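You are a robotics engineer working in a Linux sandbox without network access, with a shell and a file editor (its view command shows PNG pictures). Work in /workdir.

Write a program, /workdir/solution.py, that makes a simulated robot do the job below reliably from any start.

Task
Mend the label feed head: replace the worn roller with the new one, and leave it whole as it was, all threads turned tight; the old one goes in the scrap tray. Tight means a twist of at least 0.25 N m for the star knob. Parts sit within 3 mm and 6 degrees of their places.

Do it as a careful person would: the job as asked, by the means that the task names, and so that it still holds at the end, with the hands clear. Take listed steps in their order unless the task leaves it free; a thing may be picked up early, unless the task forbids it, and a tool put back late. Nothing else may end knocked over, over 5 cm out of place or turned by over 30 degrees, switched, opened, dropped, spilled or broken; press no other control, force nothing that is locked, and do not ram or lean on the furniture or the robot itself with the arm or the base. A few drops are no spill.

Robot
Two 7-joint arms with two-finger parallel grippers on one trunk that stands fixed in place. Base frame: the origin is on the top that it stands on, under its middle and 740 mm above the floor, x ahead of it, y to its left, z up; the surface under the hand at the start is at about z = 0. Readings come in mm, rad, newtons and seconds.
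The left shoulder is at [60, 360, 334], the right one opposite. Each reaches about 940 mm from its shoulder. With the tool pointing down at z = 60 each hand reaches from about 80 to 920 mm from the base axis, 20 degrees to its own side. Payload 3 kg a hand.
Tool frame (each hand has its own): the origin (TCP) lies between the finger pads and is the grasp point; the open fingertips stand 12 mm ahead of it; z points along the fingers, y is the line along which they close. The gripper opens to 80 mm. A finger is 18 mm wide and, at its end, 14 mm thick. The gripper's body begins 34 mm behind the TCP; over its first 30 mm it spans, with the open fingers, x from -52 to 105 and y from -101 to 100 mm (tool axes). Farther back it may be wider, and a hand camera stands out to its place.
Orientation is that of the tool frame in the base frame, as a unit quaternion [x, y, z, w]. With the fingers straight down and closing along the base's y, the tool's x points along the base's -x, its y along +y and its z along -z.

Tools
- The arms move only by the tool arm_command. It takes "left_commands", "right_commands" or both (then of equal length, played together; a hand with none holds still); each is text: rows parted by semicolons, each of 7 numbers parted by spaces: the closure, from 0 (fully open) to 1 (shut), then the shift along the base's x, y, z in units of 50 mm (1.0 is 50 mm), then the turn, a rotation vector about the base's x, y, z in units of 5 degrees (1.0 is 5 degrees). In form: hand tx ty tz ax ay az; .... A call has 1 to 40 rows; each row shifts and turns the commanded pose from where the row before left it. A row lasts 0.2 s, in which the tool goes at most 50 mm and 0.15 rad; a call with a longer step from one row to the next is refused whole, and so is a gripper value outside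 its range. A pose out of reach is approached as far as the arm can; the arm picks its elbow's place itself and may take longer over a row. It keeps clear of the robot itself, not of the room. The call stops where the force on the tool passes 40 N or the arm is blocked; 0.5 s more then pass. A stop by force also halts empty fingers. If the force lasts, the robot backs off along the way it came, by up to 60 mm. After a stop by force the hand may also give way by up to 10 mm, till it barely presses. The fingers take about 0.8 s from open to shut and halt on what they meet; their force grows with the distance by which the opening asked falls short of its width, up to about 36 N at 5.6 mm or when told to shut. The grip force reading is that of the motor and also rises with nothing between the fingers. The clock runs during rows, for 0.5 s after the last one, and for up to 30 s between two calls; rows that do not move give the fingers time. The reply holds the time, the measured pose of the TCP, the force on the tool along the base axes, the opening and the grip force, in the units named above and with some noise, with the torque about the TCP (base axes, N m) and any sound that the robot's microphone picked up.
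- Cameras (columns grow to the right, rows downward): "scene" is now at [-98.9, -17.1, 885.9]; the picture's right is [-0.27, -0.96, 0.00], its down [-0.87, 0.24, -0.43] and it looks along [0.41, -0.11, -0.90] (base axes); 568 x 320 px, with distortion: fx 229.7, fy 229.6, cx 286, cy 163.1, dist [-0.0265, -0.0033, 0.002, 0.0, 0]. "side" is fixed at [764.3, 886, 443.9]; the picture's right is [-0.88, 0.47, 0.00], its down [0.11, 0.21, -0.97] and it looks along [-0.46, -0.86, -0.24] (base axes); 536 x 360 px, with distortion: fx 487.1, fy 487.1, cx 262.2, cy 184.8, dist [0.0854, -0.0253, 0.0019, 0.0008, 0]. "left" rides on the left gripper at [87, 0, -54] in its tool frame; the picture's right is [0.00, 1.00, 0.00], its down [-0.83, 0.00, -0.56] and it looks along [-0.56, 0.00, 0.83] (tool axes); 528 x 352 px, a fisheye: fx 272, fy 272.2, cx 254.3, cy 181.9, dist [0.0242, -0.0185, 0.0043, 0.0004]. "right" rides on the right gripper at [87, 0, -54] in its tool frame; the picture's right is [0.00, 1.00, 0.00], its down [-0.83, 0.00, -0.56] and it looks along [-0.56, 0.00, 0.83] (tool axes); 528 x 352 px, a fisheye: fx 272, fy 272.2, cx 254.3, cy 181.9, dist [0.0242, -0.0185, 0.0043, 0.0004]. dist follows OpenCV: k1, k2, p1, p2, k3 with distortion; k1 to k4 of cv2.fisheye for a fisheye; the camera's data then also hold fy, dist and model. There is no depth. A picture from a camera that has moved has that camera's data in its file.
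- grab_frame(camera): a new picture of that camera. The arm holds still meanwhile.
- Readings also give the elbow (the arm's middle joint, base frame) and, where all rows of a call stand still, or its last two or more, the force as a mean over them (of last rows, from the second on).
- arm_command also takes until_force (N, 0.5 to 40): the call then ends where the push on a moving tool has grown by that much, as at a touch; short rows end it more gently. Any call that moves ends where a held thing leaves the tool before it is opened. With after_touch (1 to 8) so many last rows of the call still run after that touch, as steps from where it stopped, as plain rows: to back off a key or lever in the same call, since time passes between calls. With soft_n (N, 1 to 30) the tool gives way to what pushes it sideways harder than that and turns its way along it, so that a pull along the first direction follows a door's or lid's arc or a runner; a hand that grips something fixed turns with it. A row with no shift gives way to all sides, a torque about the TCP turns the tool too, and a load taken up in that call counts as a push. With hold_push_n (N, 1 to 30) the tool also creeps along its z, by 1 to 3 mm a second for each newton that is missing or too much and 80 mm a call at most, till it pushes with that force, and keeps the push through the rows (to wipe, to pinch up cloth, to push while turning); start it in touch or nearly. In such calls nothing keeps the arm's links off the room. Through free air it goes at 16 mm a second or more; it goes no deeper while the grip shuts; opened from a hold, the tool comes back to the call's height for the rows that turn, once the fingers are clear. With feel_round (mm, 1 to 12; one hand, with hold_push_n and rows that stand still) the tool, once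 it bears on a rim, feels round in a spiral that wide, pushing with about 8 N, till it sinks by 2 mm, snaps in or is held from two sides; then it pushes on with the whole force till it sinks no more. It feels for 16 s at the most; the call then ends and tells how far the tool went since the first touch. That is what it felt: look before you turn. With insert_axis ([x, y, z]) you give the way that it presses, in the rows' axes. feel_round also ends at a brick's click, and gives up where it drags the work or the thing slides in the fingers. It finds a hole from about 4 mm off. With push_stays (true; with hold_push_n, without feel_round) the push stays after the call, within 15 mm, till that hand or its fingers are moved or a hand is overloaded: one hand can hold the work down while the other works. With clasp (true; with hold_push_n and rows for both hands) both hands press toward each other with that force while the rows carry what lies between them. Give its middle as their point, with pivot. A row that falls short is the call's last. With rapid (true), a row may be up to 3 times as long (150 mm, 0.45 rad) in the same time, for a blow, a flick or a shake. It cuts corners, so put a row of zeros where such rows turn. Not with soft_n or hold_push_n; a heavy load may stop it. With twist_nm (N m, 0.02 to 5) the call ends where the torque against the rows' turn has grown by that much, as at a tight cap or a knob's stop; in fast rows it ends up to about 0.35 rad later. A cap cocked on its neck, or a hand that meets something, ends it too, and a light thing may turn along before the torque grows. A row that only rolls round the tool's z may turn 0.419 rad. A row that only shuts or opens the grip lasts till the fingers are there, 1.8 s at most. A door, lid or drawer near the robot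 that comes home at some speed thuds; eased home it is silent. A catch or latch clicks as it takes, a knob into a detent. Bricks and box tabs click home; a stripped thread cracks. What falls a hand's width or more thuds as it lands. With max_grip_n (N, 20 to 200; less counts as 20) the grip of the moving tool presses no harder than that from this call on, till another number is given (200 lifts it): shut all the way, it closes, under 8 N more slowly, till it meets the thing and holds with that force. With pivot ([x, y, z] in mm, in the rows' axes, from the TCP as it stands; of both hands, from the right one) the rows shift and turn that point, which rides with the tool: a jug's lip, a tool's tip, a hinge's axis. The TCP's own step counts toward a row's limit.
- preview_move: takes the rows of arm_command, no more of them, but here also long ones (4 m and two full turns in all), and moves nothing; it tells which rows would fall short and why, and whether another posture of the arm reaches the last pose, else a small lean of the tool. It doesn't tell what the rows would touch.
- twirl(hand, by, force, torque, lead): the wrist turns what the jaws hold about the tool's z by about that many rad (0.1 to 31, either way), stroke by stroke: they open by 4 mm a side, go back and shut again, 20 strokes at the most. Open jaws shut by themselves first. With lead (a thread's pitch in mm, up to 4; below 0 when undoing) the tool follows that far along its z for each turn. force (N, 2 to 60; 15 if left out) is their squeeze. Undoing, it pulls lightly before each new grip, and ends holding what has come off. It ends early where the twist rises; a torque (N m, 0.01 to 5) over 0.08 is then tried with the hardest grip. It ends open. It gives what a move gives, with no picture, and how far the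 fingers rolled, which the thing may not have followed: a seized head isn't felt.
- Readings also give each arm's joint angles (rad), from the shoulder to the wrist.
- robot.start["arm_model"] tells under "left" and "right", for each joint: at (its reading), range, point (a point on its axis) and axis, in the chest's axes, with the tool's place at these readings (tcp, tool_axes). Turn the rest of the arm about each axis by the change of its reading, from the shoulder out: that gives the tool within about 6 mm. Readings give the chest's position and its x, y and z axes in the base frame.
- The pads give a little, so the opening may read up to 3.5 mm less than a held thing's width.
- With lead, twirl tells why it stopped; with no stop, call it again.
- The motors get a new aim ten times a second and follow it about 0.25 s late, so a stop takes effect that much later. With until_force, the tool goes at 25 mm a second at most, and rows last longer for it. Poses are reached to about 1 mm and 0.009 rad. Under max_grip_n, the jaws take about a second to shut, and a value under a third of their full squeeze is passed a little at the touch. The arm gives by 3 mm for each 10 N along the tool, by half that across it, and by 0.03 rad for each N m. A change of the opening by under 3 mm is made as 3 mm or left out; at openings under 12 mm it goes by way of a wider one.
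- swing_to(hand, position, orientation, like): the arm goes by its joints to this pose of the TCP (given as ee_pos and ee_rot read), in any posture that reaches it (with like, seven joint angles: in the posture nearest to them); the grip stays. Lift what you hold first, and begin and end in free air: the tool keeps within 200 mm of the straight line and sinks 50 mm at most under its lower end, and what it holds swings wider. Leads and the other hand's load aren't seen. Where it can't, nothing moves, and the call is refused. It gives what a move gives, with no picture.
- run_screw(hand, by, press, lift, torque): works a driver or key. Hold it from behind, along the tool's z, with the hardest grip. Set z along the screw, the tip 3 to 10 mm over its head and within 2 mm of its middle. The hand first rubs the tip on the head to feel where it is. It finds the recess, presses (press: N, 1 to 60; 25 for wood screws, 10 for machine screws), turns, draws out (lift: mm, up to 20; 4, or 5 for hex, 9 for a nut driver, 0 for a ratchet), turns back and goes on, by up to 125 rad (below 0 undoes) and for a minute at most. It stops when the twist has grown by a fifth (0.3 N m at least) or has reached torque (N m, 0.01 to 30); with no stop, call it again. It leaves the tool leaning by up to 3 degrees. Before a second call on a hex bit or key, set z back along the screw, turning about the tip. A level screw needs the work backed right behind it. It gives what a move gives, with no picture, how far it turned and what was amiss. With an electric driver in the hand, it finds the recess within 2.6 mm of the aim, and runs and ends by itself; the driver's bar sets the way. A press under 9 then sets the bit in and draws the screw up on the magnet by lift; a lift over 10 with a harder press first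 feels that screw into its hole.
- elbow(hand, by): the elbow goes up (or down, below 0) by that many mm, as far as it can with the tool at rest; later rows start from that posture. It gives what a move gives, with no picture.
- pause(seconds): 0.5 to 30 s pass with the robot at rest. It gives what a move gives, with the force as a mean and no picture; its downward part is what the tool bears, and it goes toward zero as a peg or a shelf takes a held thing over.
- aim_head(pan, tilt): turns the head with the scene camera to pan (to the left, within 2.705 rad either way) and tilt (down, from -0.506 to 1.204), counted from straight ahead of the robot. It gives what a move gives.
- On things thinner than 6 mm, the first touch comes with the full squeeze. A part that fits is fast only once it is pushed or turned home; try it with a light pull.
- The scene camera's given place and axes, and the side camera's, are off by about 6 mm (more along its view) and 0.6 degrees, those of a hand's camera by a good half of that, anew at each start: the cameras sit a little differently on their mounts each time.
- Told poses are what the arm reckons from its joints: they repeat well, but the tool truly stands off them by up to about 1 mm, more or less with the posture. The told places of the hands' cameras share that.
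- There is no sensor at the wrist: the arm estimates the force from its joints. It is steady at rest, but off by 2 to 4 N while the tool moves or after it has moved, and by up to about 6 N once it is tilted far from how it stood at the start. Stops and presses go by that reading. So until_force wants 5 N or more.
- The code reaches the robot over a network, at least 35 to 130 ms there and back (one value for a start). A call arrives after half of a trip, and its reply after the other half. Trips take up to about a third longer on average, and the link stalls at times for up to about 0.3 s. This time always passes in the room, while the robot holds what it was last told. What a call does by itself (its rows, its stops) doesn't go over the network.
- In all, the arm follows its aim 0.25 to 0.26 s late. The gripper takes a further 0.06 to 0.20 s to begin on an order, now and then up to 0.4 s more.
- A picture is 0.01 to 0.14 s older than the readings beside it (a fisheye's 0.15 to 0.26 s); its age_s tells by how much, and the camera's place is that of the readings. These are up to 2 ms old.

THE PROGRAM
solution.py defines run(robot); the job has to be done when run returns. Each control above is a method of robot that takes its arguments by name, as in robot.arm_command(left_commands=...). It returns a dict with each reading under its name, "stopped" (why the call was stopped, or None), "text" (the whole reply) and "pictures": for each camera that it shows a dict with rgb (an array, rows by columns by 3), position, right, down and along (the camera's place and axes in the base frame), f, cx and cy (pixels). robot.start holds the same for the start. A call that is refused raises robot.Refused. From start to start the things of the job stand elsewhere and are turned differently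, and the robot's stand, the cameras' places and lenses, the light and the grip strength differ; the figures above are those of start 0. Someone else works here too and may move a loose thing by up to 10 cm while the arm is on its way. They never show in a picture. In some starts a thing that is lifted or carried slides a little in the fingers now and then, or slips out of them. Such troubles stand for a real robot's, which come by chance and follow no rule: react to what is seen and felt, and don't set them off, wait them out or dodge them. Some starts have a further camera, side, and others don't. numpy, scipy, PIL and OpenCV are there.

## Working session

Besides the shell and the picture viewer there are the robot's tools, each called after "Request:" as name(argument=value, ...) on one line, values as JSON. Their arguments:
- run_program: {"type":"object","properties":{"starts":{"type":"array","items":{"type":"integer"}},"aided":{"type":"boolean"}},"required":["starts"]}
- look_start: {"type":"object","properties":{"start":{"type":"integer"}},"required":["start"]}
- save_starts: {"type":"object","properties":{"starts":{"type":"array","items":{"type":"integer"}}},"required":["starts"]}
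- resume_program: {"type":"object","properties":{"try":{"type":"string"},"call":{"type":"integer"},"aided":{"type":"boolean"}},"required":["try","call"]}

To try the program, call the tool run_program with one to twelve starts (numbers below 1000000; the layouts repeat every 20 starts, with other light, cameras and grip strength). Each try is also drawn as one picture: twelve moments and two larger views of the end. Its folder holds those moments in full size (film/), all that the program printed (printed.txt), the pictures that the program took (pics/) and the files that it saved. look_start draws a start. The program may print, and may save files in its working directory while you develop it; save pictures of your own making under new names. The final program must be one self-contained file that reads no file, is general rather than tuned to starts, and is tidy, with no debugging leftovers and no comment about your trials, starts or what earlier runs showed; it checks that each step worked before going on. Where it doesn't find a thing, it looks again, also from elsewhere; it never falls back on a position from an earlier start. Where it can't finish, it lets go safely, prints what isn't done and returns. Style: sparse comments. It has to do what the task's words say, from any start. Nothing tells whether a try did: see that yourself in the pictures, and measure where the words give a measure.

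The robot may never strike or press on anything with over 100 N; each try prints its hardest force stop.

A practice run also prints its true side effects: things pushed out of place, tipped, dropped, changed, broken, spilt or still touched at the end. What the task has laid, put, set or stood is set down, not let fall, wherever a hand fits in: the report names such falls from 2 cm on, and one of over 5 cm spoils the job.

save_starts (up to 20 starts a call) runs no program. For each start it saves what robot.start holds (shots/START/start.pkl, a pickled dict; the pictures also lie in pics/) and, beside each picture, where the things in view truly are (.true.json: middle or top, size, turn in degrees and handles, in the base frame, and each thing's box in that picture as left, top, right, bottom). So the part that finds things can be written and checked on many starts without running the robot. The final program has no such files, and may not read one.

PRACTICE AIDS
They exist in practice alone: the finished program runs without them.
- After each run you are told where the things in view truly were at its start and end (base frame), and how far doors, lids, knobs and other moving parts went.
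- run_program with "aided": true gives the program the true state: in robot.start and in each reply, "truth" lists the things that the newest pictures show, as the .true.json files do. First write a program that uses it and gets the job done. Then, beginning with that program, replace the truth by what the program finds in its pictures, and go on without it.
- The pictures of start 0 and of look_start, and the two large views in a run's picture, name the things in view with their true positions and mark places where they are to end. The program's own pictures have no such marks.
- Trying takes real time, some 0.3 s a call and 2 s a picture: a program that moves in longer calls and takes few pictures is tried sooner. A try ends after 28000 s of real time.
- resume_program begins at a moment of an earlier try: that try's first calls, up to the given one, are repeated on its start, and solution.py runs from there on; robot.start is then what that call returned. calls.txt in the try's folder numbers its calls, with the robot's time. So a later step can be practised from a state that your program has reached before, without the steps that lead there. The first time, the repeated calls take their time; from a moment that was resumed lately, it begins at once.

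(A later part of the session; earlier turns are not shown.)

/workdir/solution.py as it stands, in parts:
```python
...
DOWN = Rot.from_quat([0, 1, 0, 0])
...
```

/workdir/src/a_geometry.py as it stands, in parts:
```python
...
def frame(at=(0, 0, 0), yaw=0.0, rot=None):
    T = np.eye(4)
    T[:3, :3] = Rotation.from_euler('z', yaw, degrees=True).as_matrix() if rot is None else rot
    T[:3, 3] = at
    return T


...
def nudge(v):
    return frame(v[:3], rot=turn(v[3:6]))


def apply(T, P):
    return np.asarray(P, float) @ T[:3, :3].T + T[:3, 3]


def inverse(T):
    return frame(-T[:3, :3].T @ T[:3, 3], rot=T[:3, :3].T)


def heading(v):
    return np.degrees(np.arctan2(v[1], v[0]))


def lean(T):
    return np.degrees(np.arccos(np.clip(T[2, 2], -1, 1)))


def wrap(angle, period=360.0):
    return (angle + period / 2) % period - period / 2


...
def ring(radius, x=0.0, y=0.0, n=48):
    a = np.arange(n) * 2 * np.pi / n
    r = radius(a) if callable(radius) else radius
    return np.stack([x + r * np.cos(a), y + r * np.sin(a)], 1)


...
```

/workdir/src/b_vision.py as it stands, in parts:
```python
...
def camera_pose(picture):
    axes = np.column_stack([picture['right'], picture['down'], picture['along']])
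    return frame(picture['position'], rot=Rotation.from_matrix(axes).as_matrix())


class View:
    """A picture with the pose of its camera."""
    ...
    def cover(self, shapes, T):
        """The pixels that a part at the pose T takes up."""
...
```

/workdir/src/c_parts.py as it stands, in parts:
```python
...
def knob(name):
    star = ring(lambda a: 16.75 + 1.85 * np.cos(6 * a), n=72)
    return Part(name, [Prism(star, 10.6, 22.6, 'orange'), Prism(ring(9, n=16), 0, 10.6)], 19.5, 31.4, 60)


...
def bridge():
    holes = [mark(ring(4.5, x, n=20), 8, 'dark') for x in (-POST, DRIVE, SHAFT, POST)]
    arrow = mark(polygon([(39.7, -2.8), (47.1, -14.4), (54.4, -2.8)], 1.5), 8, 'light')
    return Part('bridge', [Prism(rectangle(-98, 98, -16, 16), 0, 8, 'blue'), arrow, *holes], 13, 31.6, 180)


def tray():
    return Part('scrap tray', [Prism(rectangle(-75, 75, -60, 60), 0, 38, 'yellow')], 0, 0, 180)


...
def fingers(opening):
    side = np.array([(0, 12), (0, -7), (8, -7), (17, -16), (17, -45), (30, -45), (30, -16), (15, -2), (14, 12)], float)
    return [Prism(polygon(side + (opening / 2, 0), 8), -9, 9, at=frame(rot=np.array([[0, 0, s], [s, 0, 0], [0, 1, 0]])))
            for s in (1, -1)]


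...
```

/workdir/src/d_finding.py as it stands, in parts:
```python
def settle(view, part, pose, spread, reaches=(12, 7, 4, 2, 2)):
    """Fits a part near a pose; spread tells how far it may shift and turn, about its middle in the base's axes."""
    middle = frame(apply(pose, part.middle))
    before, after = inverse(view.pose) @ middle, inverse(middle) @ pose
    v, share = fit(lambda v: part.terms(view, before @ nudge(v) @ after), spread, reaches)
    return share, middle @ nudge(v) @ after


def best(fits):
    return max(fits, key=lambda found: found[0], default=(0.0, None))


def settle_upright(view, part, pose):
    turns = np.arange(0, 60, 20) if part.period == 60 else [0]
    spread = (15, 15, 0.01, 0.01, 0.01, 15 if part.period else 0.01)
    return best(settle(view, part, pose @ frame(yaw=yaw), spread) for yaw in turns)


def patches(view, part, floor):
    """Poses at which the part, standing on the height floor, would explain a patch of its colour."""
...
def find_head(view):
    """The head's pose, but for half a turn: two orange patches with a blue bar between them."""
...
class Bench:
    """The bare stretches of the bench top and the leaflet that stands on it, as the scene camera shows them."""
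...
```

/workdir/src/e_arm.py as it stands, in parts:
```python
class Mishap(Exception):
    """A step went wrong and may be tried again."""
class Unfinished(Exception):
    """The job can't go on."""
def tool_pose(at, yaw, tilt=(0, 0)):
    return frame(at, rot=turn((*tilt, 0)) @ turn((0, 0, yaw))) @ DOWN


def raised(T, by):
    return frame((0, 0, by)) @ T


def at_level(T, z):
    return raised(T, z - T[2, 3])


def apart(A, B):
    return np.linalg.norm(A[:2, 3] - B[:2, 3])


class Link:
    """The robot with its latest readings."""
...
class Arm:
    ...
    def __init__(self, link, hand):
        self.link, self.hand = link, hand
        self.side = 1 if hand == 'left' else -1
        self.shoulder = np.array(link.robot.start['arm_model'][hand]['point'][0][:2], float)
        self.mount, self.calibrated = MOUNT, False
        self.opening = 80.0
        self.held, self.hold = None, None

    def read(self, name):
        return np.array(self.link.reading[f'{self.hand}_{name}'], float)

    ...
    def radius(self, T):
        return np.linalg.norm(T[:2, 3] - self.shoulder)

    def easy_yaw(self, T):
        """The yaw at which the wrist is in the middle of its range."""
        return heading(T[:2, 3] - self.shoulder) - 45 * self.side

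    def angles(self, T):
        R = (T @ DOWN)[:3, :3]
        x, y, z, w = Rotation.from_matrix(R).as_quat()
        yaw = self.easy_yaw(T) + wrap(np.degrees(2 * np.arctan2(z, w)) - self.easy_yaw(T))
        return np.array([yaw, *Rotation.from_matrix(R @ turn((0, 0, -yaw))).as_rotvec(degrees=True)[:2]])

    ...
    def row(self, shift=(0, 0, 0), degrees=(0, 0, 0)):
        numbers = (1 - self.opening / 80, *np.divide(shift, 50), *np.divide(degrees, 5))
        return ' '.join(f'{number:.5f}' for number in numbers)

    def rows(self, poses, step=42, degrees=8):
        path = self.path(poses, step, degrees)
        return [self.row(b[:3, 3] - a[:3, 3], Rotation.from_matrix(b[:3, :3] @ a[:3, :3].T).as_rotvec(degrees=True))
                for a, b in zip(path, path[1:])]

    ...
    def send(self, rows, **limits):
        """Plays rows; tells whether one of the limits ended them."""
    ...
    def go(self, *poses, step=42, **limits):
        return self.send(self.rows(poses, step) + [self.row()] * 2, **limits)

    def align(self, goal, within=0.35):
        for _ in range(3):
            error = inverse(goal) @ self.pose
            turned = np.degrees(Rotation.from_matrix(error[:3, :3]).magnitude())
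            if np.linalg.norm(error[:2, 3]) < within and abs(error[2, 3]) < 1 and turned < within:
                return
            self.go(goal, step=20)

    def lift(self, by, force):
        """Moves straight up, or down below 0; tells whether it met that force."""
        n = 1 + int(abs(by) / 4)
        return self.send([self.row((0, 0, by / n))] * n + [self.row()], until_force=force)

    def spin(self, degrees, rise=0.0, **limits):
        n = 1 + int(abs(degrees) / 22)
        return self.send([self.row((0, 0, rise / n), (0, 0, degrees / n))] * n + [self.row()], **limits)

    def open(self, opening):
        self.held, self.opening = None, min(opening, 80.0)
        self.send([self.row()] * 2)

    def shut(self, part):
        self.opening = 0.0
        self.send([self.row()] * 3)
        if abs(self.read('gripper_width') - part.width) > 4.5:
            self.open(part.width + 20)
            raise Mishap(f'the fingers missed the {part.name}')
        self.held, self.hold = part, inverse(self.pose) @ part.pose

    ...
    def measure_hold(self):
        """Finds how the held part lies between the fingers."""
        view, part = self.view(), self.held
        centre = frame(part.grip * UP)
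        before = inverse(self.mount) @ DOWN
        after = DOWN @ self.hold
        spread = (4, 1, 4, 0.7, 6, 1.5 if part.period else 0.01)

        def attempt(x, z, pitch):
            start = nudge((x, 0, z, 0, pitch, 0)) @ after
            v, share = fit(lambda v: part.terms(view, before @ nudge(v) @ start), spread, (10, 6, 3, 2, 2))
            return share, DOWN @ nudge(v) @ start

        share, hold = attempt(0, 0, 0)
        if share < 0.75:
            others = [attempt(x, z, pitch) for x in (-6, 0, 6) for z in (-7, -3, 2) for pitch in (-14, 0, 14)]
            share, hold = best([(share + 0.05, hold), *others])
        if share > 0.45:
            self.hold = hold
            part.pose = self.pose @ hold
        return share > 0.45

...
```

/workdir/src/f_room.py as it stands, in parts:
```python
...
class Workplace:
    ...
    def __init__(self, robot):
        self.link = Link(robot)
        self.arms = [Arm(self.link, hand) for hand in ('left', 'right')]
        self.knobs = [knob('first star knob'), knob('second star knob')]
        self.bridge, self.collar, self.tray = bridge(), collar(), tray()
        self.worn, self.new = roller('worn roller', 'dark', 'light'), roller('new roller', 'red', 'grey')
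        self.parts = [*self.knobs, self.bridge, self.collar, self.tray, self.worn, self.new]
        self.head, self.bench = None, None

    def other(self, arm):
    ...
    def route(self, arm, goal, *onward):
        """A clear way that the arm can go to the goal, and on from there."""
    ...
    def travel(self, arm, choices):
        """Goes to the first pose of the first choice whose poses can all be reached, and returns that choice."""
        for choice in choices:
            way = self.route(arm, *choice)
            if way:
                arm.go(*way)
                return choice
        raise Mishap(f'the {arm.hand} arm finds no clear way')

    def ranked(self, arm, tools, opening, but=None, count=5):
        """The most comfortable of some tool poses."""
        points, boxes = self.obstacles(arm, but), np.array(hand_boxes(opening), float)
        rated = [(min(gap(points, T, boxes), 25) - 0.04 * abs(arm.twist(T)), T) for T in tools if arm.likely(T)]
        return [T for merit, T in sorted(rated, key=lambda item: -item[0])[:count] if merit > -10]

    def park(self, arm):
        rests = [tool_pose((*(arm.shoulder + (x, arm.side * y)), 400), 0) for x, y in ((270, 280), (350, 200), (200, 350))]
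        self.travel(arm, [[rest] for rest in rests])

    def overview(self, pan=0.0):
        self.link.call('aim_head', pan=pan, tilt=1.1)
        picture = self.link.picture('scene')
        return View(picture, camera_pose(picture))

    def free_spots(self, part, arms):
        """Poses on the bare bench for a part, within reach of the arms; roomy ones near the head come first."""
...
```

View /workdir/tmp/a.png

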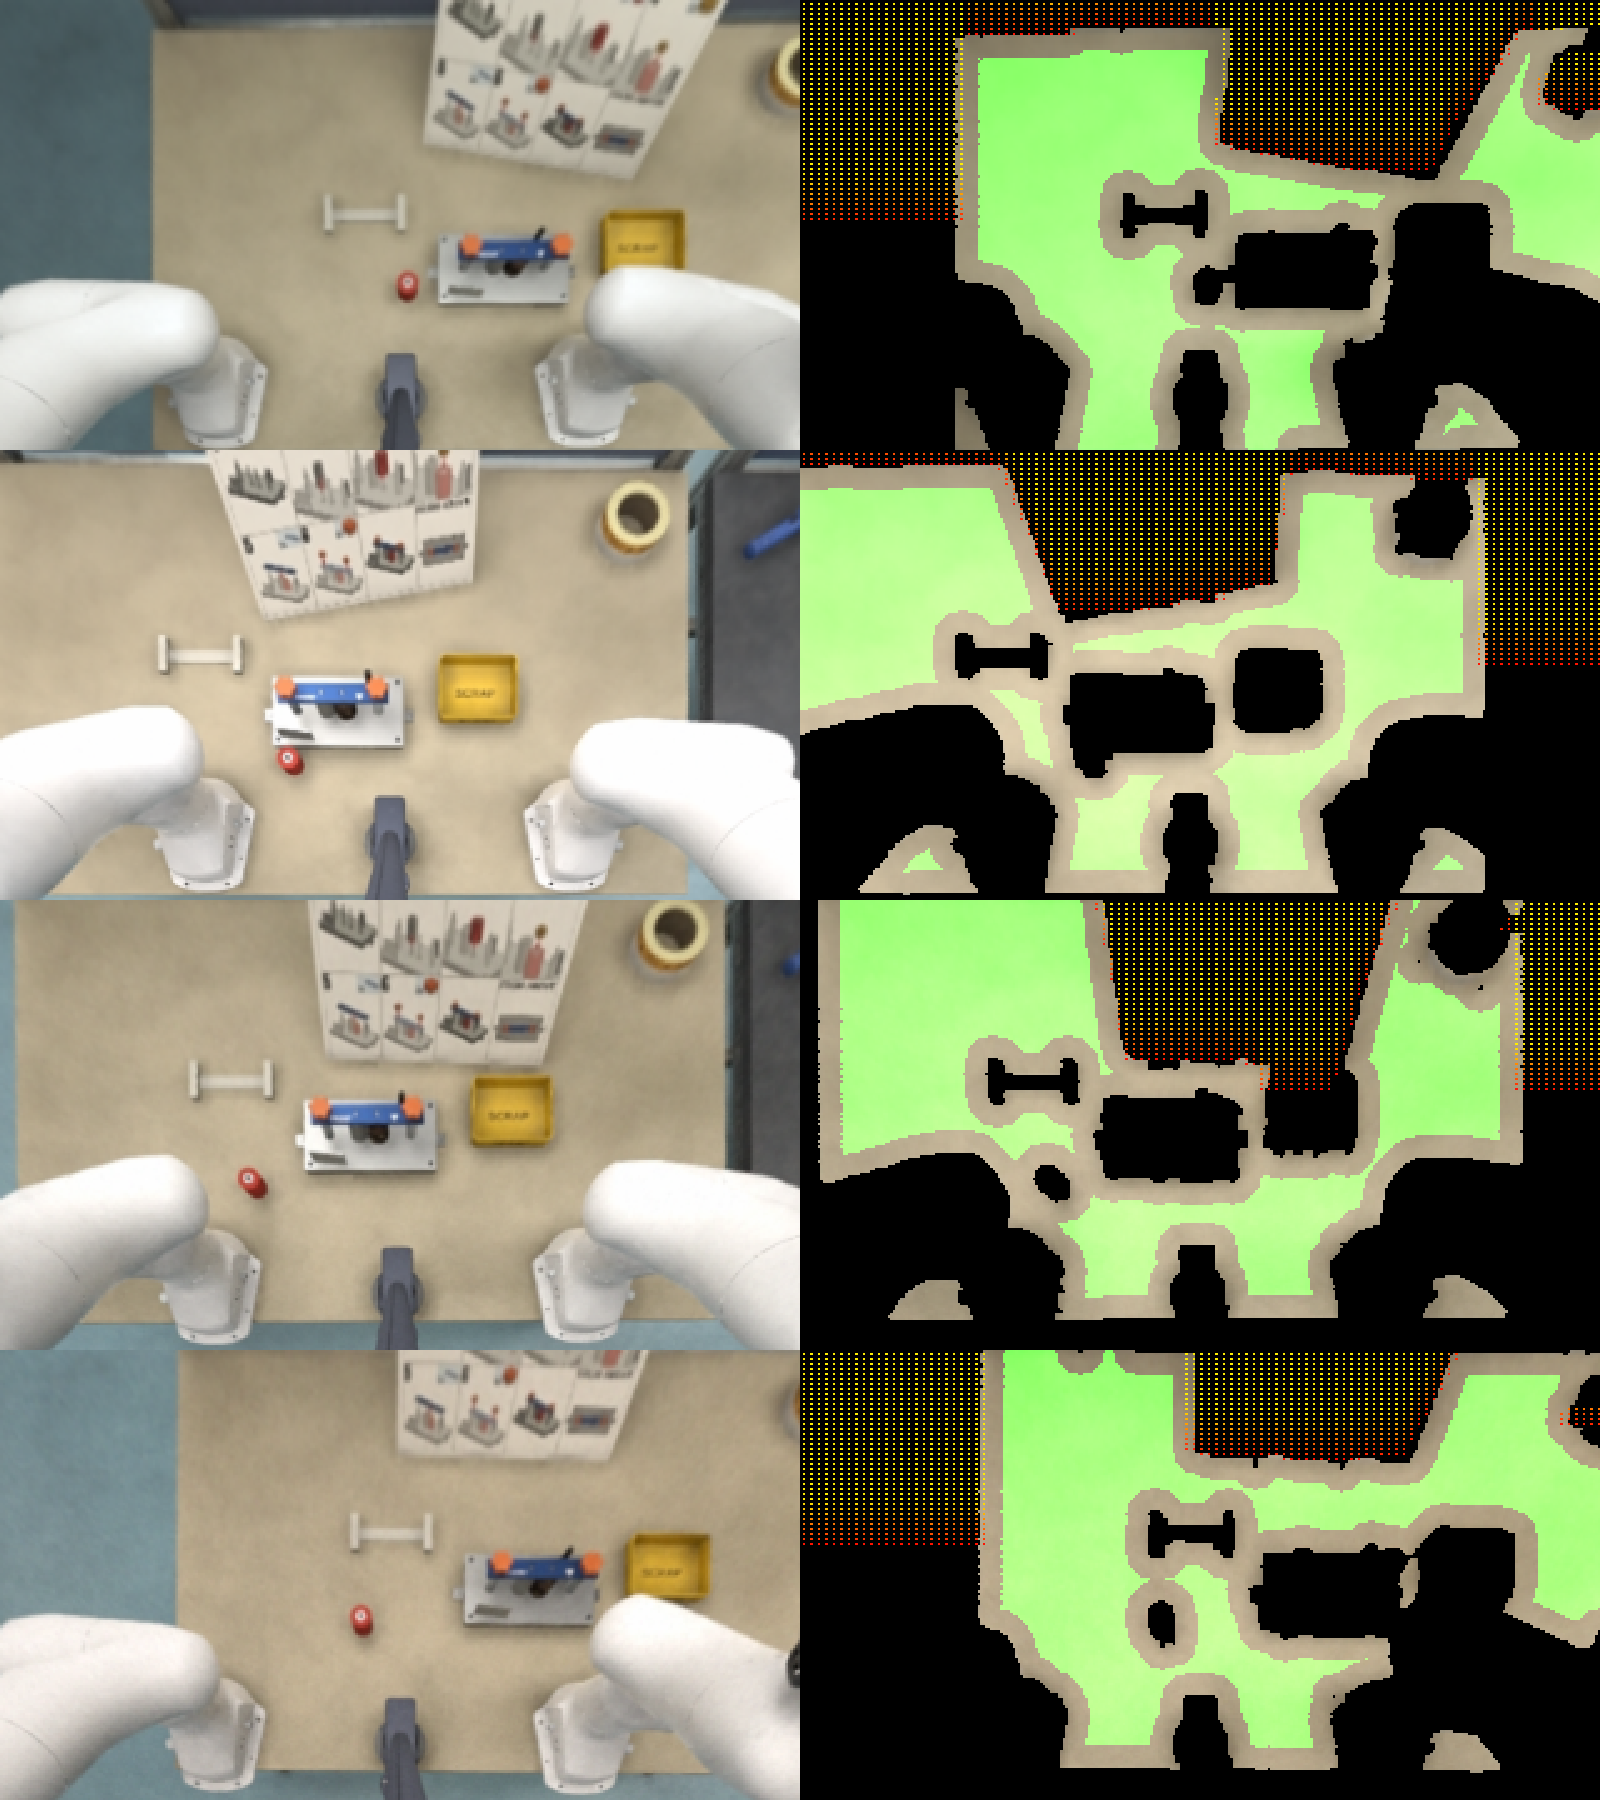

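```bash
cd /workdir && python - <<'EOF'
s=open('src/f_room.py').read()
s=s.replace("""        for choice in choices:
            way = self.route(arm, *choice)
            if way:
                arm.go(*way)
                return choice
""","""        for choice in choices:
            way = self.route(arm, *choice)
            if way:
                arm.parked = False
                arm.go(*way)
                return choice
""")
s=s.replace("""        rests = [tool_pose((*(arm.shoulder + (x, arm.side * y)), 400), 0) for x, y in ((270, 280), (350, 200), (200, 350))]
        self.travel(arm, [[rest] for rest in rests])
""","""        if not arm.parked:
            places = [arm.shoulder + (x, arm.side * y) for x, y in ((270, 280), (350, 200), (200, 350))]
            self.travel(arm, [[tool_pose((*place, 400), 0)] for place in places])
            arm.parked = True
""")
s=s.replace("""        self.link.call('aim_head', pan=pan, tilt=1.1)
        picture = self.link.picture('scene')
        return View(picture, camera_pose(picture))
""","""        for arm in self.arms:
            self.park(arm)
        self.link.call('aim_head', pan=pan, tilt=1.1)
        picture = self.link.picture('scene')
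        return View(picture, frame(self.scene_error) @ camera_pose(picture))
""")
s=s.replace("""        self.head, self.bench = None, None
""","""        self.head, self.bench, self.scene_error = None, None, np.zeros(3)
""")
open('src/f_room.py','w').write(s)
s=open('src/e_arm.py').read()
s=s.replace("""        self.opening = 80.0
        self.held""","""        self.opening, self.parked = 80.0, False
        self.held""")
s=s.replace("""        centre = frame(part.grip * UP)
""","")
open('src/e_arm.py','w').write(s)
EOF
cat > src/g_handling.py <<'EOF'
def turns(part):
    """The turns about its axis that leave a part the same to the fingers."""
    return [frame(yaw=yaw) for yaw in range(0, 360, part.period or 10)]


def hover(part, tool, top=None):
    """The tool above a grip, with the fingertips clear of the part."""
    return raised(tool, (top or apply(part.pose, part.points)[:, 2].max()) + 28 - tool[2, 3])


class Handler(Workplace):
    """Finds loose parts, picks them up and sets them down."""

    def calibrate(self, arm, views, pose, shapes):
        """Fits a pose on the bench, and the hand camera's mount, to views from several sides."""
        def placed(v):
            return pose @ frame((v[0], v[1], 0), v[2]), nudge(v[3:]) @ MOUNT

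        def terms(v):
            T, mount = placed(v)
            return [(view, shape, inverse(view.tool @ mount) @ T) for view in views for shape in shapes if shape.colour]

        v, share = fit(terms, (10, 10, 4, 3, 3, 3, 0.4, 0.4, 0.4), (16, 10, 6, 3, 2, 2))
        return share, *placed(v)

    def calibrate_on(self, arm, part):
        views = []
        for twist in (-70, 70):
            tools = [hover(part, tool_pose(part.pose[:3, 3], arm.easy_yaw(part.pose) + twist + by)) for by in (0, -30, 30)]
            self.travel(arm, [[raised(T, 25)] for T in tools])
            views.append(arm.view())
        share, pose, mount = self.calibrate(arm, views, part.pose, part.shapes)
        if share > 0.55:
            part.pose, arm.mount, arm.calibrated = pose, mount, True

    def unclaimed(self, part, pose):
        others = [p.pose for p in self.parts if p is not part and p.pose is not None and p.colour == part.colour]
        return all(apart(pose, other) > 20 for other in others) and np.linalg.norm(pose[:2, 3] - (300, 0)) < 700

    def sight(self, arm, part):
        """Looks for a part with the hand camera; its pose, or None."""
        view = arm.view()
        if arm.held:
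            view.hidden |= cv2.dilate(view.cover(arm.held.shapes, view.tool @ arm.hold), np.ones((7, 7), np.uint8))
        guesses = [part.pose] + patches(view, part, 0)[:4]
        for guess in guesses:
            flips = (0, 180) if part is self.bridge else (0,)
            share, pose = best(settle_upright(view, part, guess @ frame(yaw=flip), arm.calibrated) for flip in flips)
            if share > (0.45 if part is self.tray else 0.6) and self.unclaimed(part, pose):
                return pose
        return None

    def search(self, arm, part):
        """Looks for a part that isn't where it was: from higher up, from the other side, then with the scene camera."""
        for twist in (-80, 80):
            here = arm.pose
            looks = [tool_pose((*here[:2, 3], z), arm.easy_yaw(here) + twist) for z in (200, 260, 140)]
            self.travel(arm, [[look] for look in looks])
            pose = self.sight(arm, part)
            if pose is not None:
                part.pose = pose
                return
        self.spot(part)

    def spot(self, part):
        for pan in (0.0, 0.4, -0.4):
            poses = [pose for pose in patches(self.overview(pan), part, 0) if self.unclaimed(part, pose)]
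            if poses:
                part.pose = poses[0]
                return
        raise Mishap(f'the {part.name} is not in sight')

    def grips(self, arm, part, spare):
        tools = [part.pose @ T @ frame(part.grip * UP) @ DOWN for T in turns(part)]
        return self.ranked(arm, tools, part.width + spare, part)

    def grasp(self, arm, part, tool):
        if arm.go(tool, step=5, until_force=10) and arm.pose[2, 3] > tool[2, 3] + 2.5:
            arm.go(raised(arm.pose, 30))
            raise Mishap(f'the fingers met something on their way to the {part.name}')
        arm.align(tool, 0.6)
        arm.shut(part)

    def pick(self, arm, part):
        arm.open(part.width + 26)
        for _ in range(5):
            if not arm.calibrated:
                self.calibrate_on(arm, part)
            _, tool = self.travel(arm, [[hover(part, T), T] for T in self.grips(arm, part, 26)])
            before, pose = part.pose, self.sight(arm, part)
            if pose is None:
                self.search(arm, part)
                continue
            part.pose = pose
            tools = [pose @ T @ frame(part.grip * UP) @ DOWN for T in turns(part)] if part.period else \
                [frame(pose[:3, 3] - before[:3, 3]) @ tool]
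            tool, old = min(tools, key=lambda T: np.abs(T - tool).sum()), tool
            if apart(tool, old) < 6 and abs(arm.twist(tool) - arm.twist(old)) < 8:
                arm.go(raised(hover(part, tool), -10))
                self.grasp(arm, part, tool)
                arm.go(raised(arm.pose, 25), step=12)
                return
        raise Mishap(f'the {part.name} could not be picked up')

    def set_down(self, arm, part, goal):
        """Lowers the held part to the goal, which it is above, and lets go."""
        arm.measure_hold()
        tool = goal @ inverse(arm.hold)
        arm.go(raised(tool, 7), step=15)
        arm.lift(-14, 6)
        if part.pose[2, 3] > goal[2, 3] + 4.5:
            arm.go(raised(arm.pose, 25))
            raise Mishap(f'something lies in the way of the {part.name}')
        arm.open(part.width + 20)
        part.pose = goal
        arm.go(hover(part, arm.pose), step=20)

    def lay_aside(self, arm, part, arms):
        arm.measure_hold()
        choices, tried = [], []
        for spot in self.free_spots(part, arms)[:400]:
            if len(choices) < 5 and all(apart(spot, other) > 30 for other in tried):
                tried.append(spot)
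                tools = [spot @ T @ inverse(arm.hold) for T in turns(part)]
                choices += [[raised(T, 30), T] for T in self.ranked(arm, tools, part.width + 26, count=1, least=15)]
        _, tool = self.travel(arm, choices)
        self.set_down(arm, part, tool @ arm.hold)
        pose = self.sight(arm, part)
        if pose is None:
            self.search(arm, part)
        else:
            part.pose = pose
EOF
cat > src/h_job.py <<'EOF'
STROKE = 240
ATTEMPTS = 6


class Repair(Handler):
    arm = None

    def survey(self):
        for pan in (0.0, 0.5, -0.5):
            scene = self.overview(pan)
            rough = find_head(scene)
            if rough is not None:
                break
        else:
            raise Mishap('the feed head is not in sight')
        self.head, self.bench = rough, Bench(scene, rough)
        self.arm = min(self.arms, key=lambda arm: abs(arm.radius(rough) - 530))
        self.measure_head()
        correction = self.head[:3, 3] - rough[:3, 3]
        self.scene_error = self.scene_error + correction
        scene.pose = frame(correction) @ scene.pose
        self.bench = Bench(scene, self.head)
        for part in (self.new, self.tray):
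            poses = [pose for pose in patches(scene, part, 0) if self.unclaimed(part, pose)]
            part.pose = poses[0] if poses else None
        for part in (self.new, self.tray):
            if part.pose is None:
                self.spot(part)

    def look_at_head(self, x, yaw):
        self.travel(self.arm, [[tool_pose(apply(self.head, (x, 0, z)), yaw)] for z in (195, 175, 230)])
        return self.arm.view()

    def look_across_head(self):
        easy = self.arm.easy_yaw(self.head)
        return self.look_at_head(0, easy + wrap(heading(self.head[:3, 1]) - easy, 180))

    def measure_head(self):
        arm = self.arm
        views = [self.look_across_head()]
        head = find_head(views[0])
        if head is None:
            raise Mishap('the hand camera does not show the feed head')
        self.head = head
        views += [self.look_at_head(x, arm.easy_yaw(head) + twist * arm.side) for x, twist in ((-55, -125), (55, -5), (0, 115))]
        stars = [settle_upright(views[0], self.knobs[0], head @ frame((x, 0, KNOB_SEAT)), False)[1] for x in (-POST, POST)]
        stars = [self.knobs[0].shapes[0].placed(frame((x, 0, KNOB_SEAT), heading((inverse(head) @ star)[:3, 0])))
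                 for x, star in zip((-POST, POST), stars)]
        fits = []
        for flip in (frame(), frame(yaw=180)):
            shapes = [shape.placed(flip @ frame(BRIDGE_SEAT * UP)) for shape in self.bridge.shapes]
            share, pose, mount = self.calibrate(arm, views, head, HEAD_SCREWS + stars + shapes)
            fits.append((share, pose @ flip, mount))
        share, self.head, arm.mount = best(fits)
        if share < 0.5:
            raise Mishap('the feed head could not be measured')
        arm.calibrated = True
        for part, x, z, top in ((self.knobs[0], -POST, KNOB_SEAT, STUD_TOP), (self.knobs[1], POST, KNOB_SEAT, STUD_TOP),
                                (self.bridge, 0, BRIDGE_SEAT, STUD_TOP), (self.collar, SHAFT, ROLLER_TOP, SHAFT_TOP),
                                (self.worn, SHAFT, PLATE_TOP, SHAFT_TOP), (self.new, SHAFT, PLATE_TOP, SHAFT_TOP)):
            part.seat, part.pin_top = self.head @ frame((x, 0, z)), top
            if part is not self.new:
                part.pose, part.seated = part.seat, True

    def grip_knob(self, knob, twist):
        """Takes a knob that sits on its stud, with the wrist at about that twist."""
        arm = self.arm
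        arm.open(knob.width + 18)
        tool = tool_pose(knob.pose[:3, 3] + knob.grip * UP, arm.easy_yaw(knob.seat) + twist)
        self.travel(arm, [[hover(knob, tool), tool]])
        share, pose = settle_upright(arm.view(), knob, knob.pose, False)
        if share < 0.55 or apart(pose, knob.seat) > 4:
            knob.seated = False
            raise Mishap(f'the {knob.name} is not on its stud')
        knob.pose = frame((*knob.seat[:2, 3], max(pose[2, 3], KNOB_SEAT)), heading(pose[:3, 0]))
        tool = self.knob_grip(knob, twist)
        arm.go(raised(hover(knob, tool), -10))
        self.grasp(arm, knob, tool)

    def knob_grip(self, knob, twist):
        yaw = self.arm.easy_yaw(knob.seat) + twist
        return tool_pose(knob.pose[:3, 3] + knob.grip * UP, yaw + wrap(heading(knob.pose[:3, 0]) - yaw, 60))

    def regrip(self, knob, twist):
        arm = self.arm
        knob.pose = frame((*knob.seat[:2, 3], knob.pose[2, 3]), heading(knob.pose[:3, 0]))
        tool = self.knob_grip(knob, twist)
        arm.open(knob.width + 18)
        arm.spin(arm.twist(tool) - arm.twist(arm.pose))
        arm.align(tool, 0.7)
        arm.shut(knob)

    def unscrew(self, knob):
        arm = self.arm
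        self.grip_knob(knob, -STROKE / 2)
        for _ in range(20):
            height = knob.pose[2, 3] + PITCH * STROKE / 360
            arm.spin(STROKE, PITCH * STROKE / 360)
            if height > KNOB_SEAT + 7:
                before = arm.pose
                arm.go(raised(before, 3), step=1.5)
                if arm.pose[2, 3] > before[2, 3] + 2:
                    return
                arm.send([arm.row((0, 0, -3))])
            knob.pose = at_level(knob.pose, min(height, KNOB_SEAT + 8.5))
            self.regrip(knob, -STROKE / 2)
        raise Unfinished(f'the {knob.name} does not come off')

    def pull_off(self, part):
        arm = self.arm
        if part in self.knobs:
            self.unscrew(part)
        else:
            arm.open(part.width + 14)
            _, tool = self.travel(arm, [[hover(part, T, part.pin_top), T] for T in self.grips(arm, part, 14)])
            arm.align(hover(part, tool, part.pin_top), 0.6)
            self.grasp(arm, part, tool)
        part.seated = False
        if arm.lift(part.pin_top + 14 - part.pose[2, 3], 18):
            raise Mishap(f'the {part.name} sticks')

    def take(self, arm, part):
        """Gets a part into this hand, by way of the other one if need be."""
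        other = self.other(arm)
        if arm.held is part:
            return
        beyond = not Arm.NEAR < arm.radius(part.pose) < Arm.FAR and Arm.NEAR < other.radius(part.pose) < Arm.FAR
        if other.held is part or (other is self.arm if part.seated else beyond):
            self.take(other, part)
            self.lay_aside(other, part, self.arms)
        self.park(other)
        if part.seated:
            self.pull_off(part)
        else:
            self.pick(arm, part)

    def take_off(self, part):
        self.take(self.arm, part)
        self.lay_aside(self.arm, part, [self.arm])

    def tray_spots(self, arm):
        spots = [self.tray.pose @ frame((x, y, 4)) for x in (0, -20, 20, -40, 40) for y in (0, -24, 24)]
        spots = [spot for spot in spots if Arm.NEAR < arm.radius(spot) < Arm.FAR]
        return sorted(spots, key=lambda spot: apart(spot, self.tray.pose) + 0.9 * max(abs(arm.radius(spot) - 520), 210))

    def scrap(self):
        arm = self.arm if self.tray_spots(self.arm) else self.other(self.arm)
        self.take(arm, self.worn)
        arm.measure_hold()
        for _ in range(4):
            tools = [spot @ T @ inverse(arm.hold) for spot in self.tray_spots(arm)[:3] for T in turns(self.worn)]
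            _, tool = self.travel(arm, [[raised(T, 75), T] for T in self.ranked(arm, tools, 60, self.tray)])
            before, pose = self.tray.pose, self.sight(arm, self.tray)
            if pose is None:
                self.search(arm, self.tray)
                continue
            self.tray.pose = pose
            if (np.abs(apply(inverse(pose), (tool @ arm.hold)[:3, 3])[:2]) < (45, 29)).all():
                self.set_down(arm, self.worn, tool @ arm.hold)
                return
        raise Mishap('the worn roller could not be brought over the tray')

    def put_on(self, part):
        """Slides the held part onto its pin, down to its seat or, a knob, to the start of the thread."""
        arm = self.arm
        arm.measure_hold()
        tools = [part.seat @ T @ inverse(arm.hold) for T in (turns(part) if part is not self.bridge else [frame()])]
        over = part.pin_top - part.seat[2, 3]
        _, tool = self.travel(arm, [[raised(T, over + 14), T] for T in self.ranked(arm, tools, part.width + 14)])
        goal = tool @ arm.hold
        home = STUD_TOP - 2.5 if part in self.knobs else part.seat[2, 3] + 1.8
        for offset in np.vstack([np.zeros((2, 2)), ring(1.2, n=6), ring(2.3, n=8)]):
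            arm.measure_hold()
            tool = frame((*offset, 0)) @ goal @ inverse(arm.hold)
            arm.go(raised(tool, over + 4), step=10)
            arm.align(raised(tool, over + 4))
            arm.lift(part.seat[2, 3] - 2.5 - part.pose[2, 3], 8)
            if home < part.pose[2, 3] < min(part.pin_top, SHAFT_TOP) - 4:
                arm.lift(part.seat[2, 3] - 2.5 - part.pose[2, 3], 14)
            if part.pose[2, 3] < home:
                return
            arm.lift(part.pin_top + 5 - part.pose[2, 3], 18)
        raise Mishap(f'the {part.name} does not go on')

    def put_back(self, part):
        self.take(self.arm, part)
        self.put_on(part)
        self.arm.open(part.width + 14)
        part.pose, part.seated = part.seat, True
        self.arm.go(hover(part, self.arm.pose, part.pin_top), step=15)

    def screw_on(self, knob):
        arm = self.arm
        if knob.seated:
            self.grip_knob(knob, STROKE / 2)
        else:
            self.take(arm, knob)
            self.put_on(knob)
            knob.seated = True
            self.regrip(knob, STROKE / 2)
        for _ in range(20):
            stopped = arm.spin(-STROKE, -PITCH * STROKE / 360, twist_nm=0.35)
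            arm.measure_hold()
            if stopped and knob.pose[2, 3] < KNOB_SEAT + 1.2:
                break
            self.regrip(knob, STROKE / 2)
        else:
            raise Mishap(f'the {knob.name} does not run down')
        self.regrip(knob, 0)
        arm.held = None
        text = self.link.call('twirl', hand=arm.hand, by=3, force=30, lead=PITCH, torque=0.6)['text']
        arm.open(knob.width + 18)
        knob.pose = at_level(knob.pose, KNOB_SEAT)
        arm.go(hover(knob, arm.pose), step=15)
        if 'rose to the torque' not in text:
            raise Mishap(f'the {knob.name} is not tight yet')

    def inspect(self):
        view = self.look_across_head()
        for part in (self.bridge, *self.knobs):
            share, pose = settle_upright(view, part, part.seat, False)
            if share < 0.45 or np.linalg.norm(pose[:3, 3] - part.seat[:3, 3]) > 3:
                raise Unfinished(f'the {part.name} does not look seated')

    def steps(self):
        return [('find the feed head', self.survey),
                *((f'take off the {p.name}', lambda p=p: self.take_off(p)) for p in (*self.knobs, self.bridge, self.collar)),
                ('put the worn roller in the scrap tray', self.scrap),
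                *((f'put on the {p.name}', lambda p=p: self.put_back(p)) for p in (self.new, self.collar, self.bridge)),
                *((f'tighten the {p.name}', lambda p=p: self.screw_on(p)) for p in self.knobs),
                ('check the head', self.inspect)]

    def persist(self, step):
        for _ in range(ATTEMPTS):
            try:
                return step()
            except Mishap as mishap:
                print(f'Trying again: {mishap}.')
        raise Unfinished('it went wrong too often')

    def withdraw(self):
        for arm in self.arms:
            try:
                if arm.held and not arm.held.seated:
                    self.lay_aside(arm, arm.held, [arm])
                elif arm.held:
                    arm.open(arm.held.width + 18)
                self.park(arm)
            except (Mishap, self.link.robot.Refused) as trouble:
                print(f'The {arm.hand} arm could not withdraw: {trouble}.')


def run(robot):
    repair = Repair(robot)
    steps = repair.steps()
    try:
        while steps:
            repair.persist(steps[0][1])
            steps.pop(0)
    except (Unfinished, robot.Refused) as reason:
        print(f"Stopped, as {reason}. Not done: {'; '.join(name for name, _ in steps)}.")
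    repair.withdraw()
    if not steps:
        print('The feed head is mended.')
EOF
python - <<'EOF'
s=open('/workdir/src/d_finding.py').read()
s=s.replace("""def settle_upright(view, part, pose):
    turns = np.arange(0, 60, 20) if part.period == 60 else [0]
    spread = (15, 15, 0.01, 0.01, 0.01, 15 if part.period else 0.01)
    return best(settle(view, part, pose @ frame(yaw=yaw), spread) for yaw in turns)
""","""def settle_upright(view, part, pose, height_known):
    spread = (15, 15, 0.1 if height_known else 3, 0.01, 0.01, 15 if part.period else 0.01)
    return best(settle(view, part, pose @ frame(yaw=yaw), spread) for yaw in ((0, 20, -20) if part.period == 60 else (0,)))
""")
open('/workdir/src/d_finding.py','w').write(s)
s=open('/workdir/src/f_room.py').read()
s=s.replace("def ranked(self, arm, tools, opening, but=None, count=5):","def ranked(self, arm, tools, opening, but=None, count=5, least=-10):").replace("if merit > -10]","if merit > least]")
open('/workdir/src/f_room.py','w').write(s)
EOF
cat > debug_tail.py <<'EOF'


# ---- debug hooks (dev build only)
import pickle as _pk, time as _tm, traceback as _tb
np.set_printoptions(precision=1, suppress=True, linewidth=200)
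_LOG = open('log.txt', 'w'); _N = [0]; _CALLS = [0]; _STATE = {}
def _log(*a):
    print(*a, file=_LOG, flush=True)
def _fmt(T):
    return 'None' if T is None else f'{T[:3,3]} y{heading(T[:3,0]):.1f} l{lean(T):.1f}'
def _t():
    return _STATE['job'].link.reading.get('time_s')
_call = Link.call
def call(self, control, **kw):
    r = _call(self, control, **kw)
    ex = [l for l in r['text'].split('\n') if not l.startswith(('left_', 'right_', 'chest', 'head pan', 'time_s')) and 'joints allow' not in l and l.strip()]
    h = kw.get('hand') or ('right' if 'right_commands' in kw else 'left')
    n = len(kw.get(h + '_commands', '').split(';'))
    _log(f"      t={r['time_s']} {control[:5]} {h[0]} n={n} {({k: v for k, v in kw.items() if 'commands' not in k and k != 'hand'}) or ''} p={r[h+'_ee_pos']} w={r[h+'_gripper_width']} F={r[h+'_wrist_force']} Mz={r[h+'_moment'][2]}", [e[:150] for e in ex] or '')
    return r
Link.call = call
_pic = Link.picture
def picture(self, camera):
    r = self.robot.grab_frame(camera=camera); p = r['pictures'][camera]; _N[0] += 1
    arm = {a.hand: a for a in _STATE['job'].arms}.get(camera)
    _STATE['truth'] = r.get('truth') or []
    _pk.dump(dict(pic=p, hand=camera, truth=r.get('truth'), read={k: v for k, v in self.reading.items() if k != 'pictures'},
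                  mount=arm and arm.mount, held=arm and arm.held and arm.held.name, hold=arm and arm.hold,
                  poses={q.name: q.pose for q in _STATE['job'].parts}, head=_STATE['job'].head), open(f'v{_N[0]:03d}.pkl', 'wb'))
    return p
Link.picture = picture
def _true(part):
    key = {'first': 'star knob', 'second': 'star knob'}.get(part.name.split()[0], part.name)
    ts = [t for t in _STATE.get('truth', []) if key in t['name'] and 'centre' in t]
    if part.pose is None or not ts: return ''
    c = apply(part.pose, part.middle); t = min(ts, key=lambda t: np.linalg.norm(c - t['centre']))
    return f"| true {t['centre']} y{t['yaw']} l{t['tilt']} err {c - t['centre']}"
def _wrap(cls, name, after=None):
    f = getattr(cls, name)
    def g(self, *a, **k):
        tag = ' '.join(str(getattr(x, 'name', getattr(x, 'hand', ''))) for x in a)
        if not after: _log(f'  > {name} {tag} t={_t()}')
        r = f(self, *a, **k)
        if after: _log(f'    {name} {tag} v{_N[0]:03d}', after(self, r, *a))
        return r
    setattr(cls, name, g)
for _n in ('survey', 'take_off', 'scrap', 'put_back', 'screw_on', 'inspect', 'pick', 'set_down', 'lay_aside', 'pull_off', 'put_on', 'search', 'spot', 'withdraw'):
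    _wrap(Repair, _n)
_wrap(Arm, 'measure_hold', lambda s, r: f"{r} hold {_fmt(DOWN @ s.hold @ frame(s.held.grip * UP))} at {_fmt(s.held.pose)} {_true(s.held)}")
def _sight(s, r, arm, part):
    old = part.pose; part.pose = r if r is not None else old; t = _true(part); part.pose = old
    return f'{_fmt(r)} (was {_fmt(old)}) {t}'
_wrap(Repair, 'sight', _sight)
_wrap(Repair, 'calibrate', lambda s, r, *a: f'q={r[0]:.2f} {_fmt(r[1])} mount {(r[2] @ inverse(MOUNT))[:3,3]}')
_wrap(Repair, 'travel', lambda s, r, arm, *a: f'-> {r[0][:3,3]} yaw {arm.angles(r[0])} twist {arm.twist(r[0]):.0f}')
_reaches = Arm.reaches
def reaches(self, *poses):
    r = _reaches(self, *poses)
    if not r: _log('    preview fails', [p[:3, 3] for p in poses], self.link.robot.preview_move(**{f'{self.hand}_commands': ';'.join(self.rows(poses, 150, 40)[:40])})['text'][:200])
    return r
Arm.reaches = reaches
_fit = fit
def fit(*a, **k):
    v, q = _fit(*a, **k); _STATE.setdefault('q', []).append(round(float(q), 2)); return v, q
_l0 = _log
def _log(*a):
    q = _STATE.pop('q', None)
    _l0(*a, *(['q', q if len(q) < 8 else (q[0], max(q), len(q))] if q else []))
_init = Repair.__init__
def init(self, robot):
    _STATE['job'] = self; _init(self, robot)
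Repair.__init__ = init
_run, _print = run, print
def run(robot):
    global print
    def print(*a, **k):
        _print(*a, **k)
        if 'file' not in k: _print('!!', *a, file=_LOG, flush=True)
    t0 = _tm.time()
    try: _run(robot)
    except Exception: print(_tb.format_exc()[-1500:])
    print('robot time', _t(), 'real', round(_tm.time() - t0), 'pictures', _N[0])
EOF
cat > build.py <<'EOF'
import sys,glob
src='\n\n'.join(open(f).read().rstrip('\n')+'\n' for f in sorted(glob.glob('/workdir/src/[a-z]_*.py')))
if 'final' not in sys.argv: src+=open('/workdir/debug_tail.py').read()
for f in sys.argv[1:]:
    if f.endswith('.py'): src+='\n'+open(f).read()
compile(src,'solution.py','exec'); open('/workdir/solution.py','w').write(src); print(len(src.split('\n')),'lines')
EOF
python build.py; python -m pyflakes solution.py 2>/dev/null | head
```

```text
1194 lines
```

Request:
run_program(starts=[0], aided=true)

```text
start 0: the program ran to its end; ended at 789 s after 450 calls; force stops 0; side effects: none; picture: runs/011_start0/film.png
truly, at the start (base frame, mm): drive roller middle [255.0, -80.0, 63.0], turned -90.0 degrees; new roller middle [256.0, 91.0, 28.0], turned 152.0 degrees; blue bridge middle [255.0, -100.0, 102.0], turned -90.0 degrees; star knob middle [255.0, -22.0, 117.0], turned -90.0 degrees; star knob middle [255.0, -178.0, 117.0], turned -90.0 degrees; worn roller middle [255.0, -117.0, 57.0], turned -90.0 degrees; scrap tray top [300.0, -370.0, 4.0], turned -90.0 degrees; leaflet middle [558.0, -56.0, 133.0], turned -99.0 degrees; scrap tray middle [300.0, -370.0, 19.0], turned -90.0 degrees; parts rest middle [370.0, 170.0, 8.0], turned -90.0 degrees
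truly, at the end (base frame, mm): drive roller middle [255.0, -80.0, 63.0], turned -90.0 degrees; new roller middle [255.0, -116.0, 57.0], turned 143.0 degrees; blue bridge middle [255.0, -100.0, 102.0], turned -90.0 degrees; star knob middle [255.0, -22.0, 117.0], turned -64.0 degrees; star knob middle [255.0, -178.0, 117.0], turned 116.0 degrees; worn roller middle [300.0, -369.0, 32.0], turned -99.0 degrees; scrap tray top [300.0, -370.0, 4.0], turned -90.0 degrees
The feed head is mended.
robot time 789.1 real 1083 pictures 60
```

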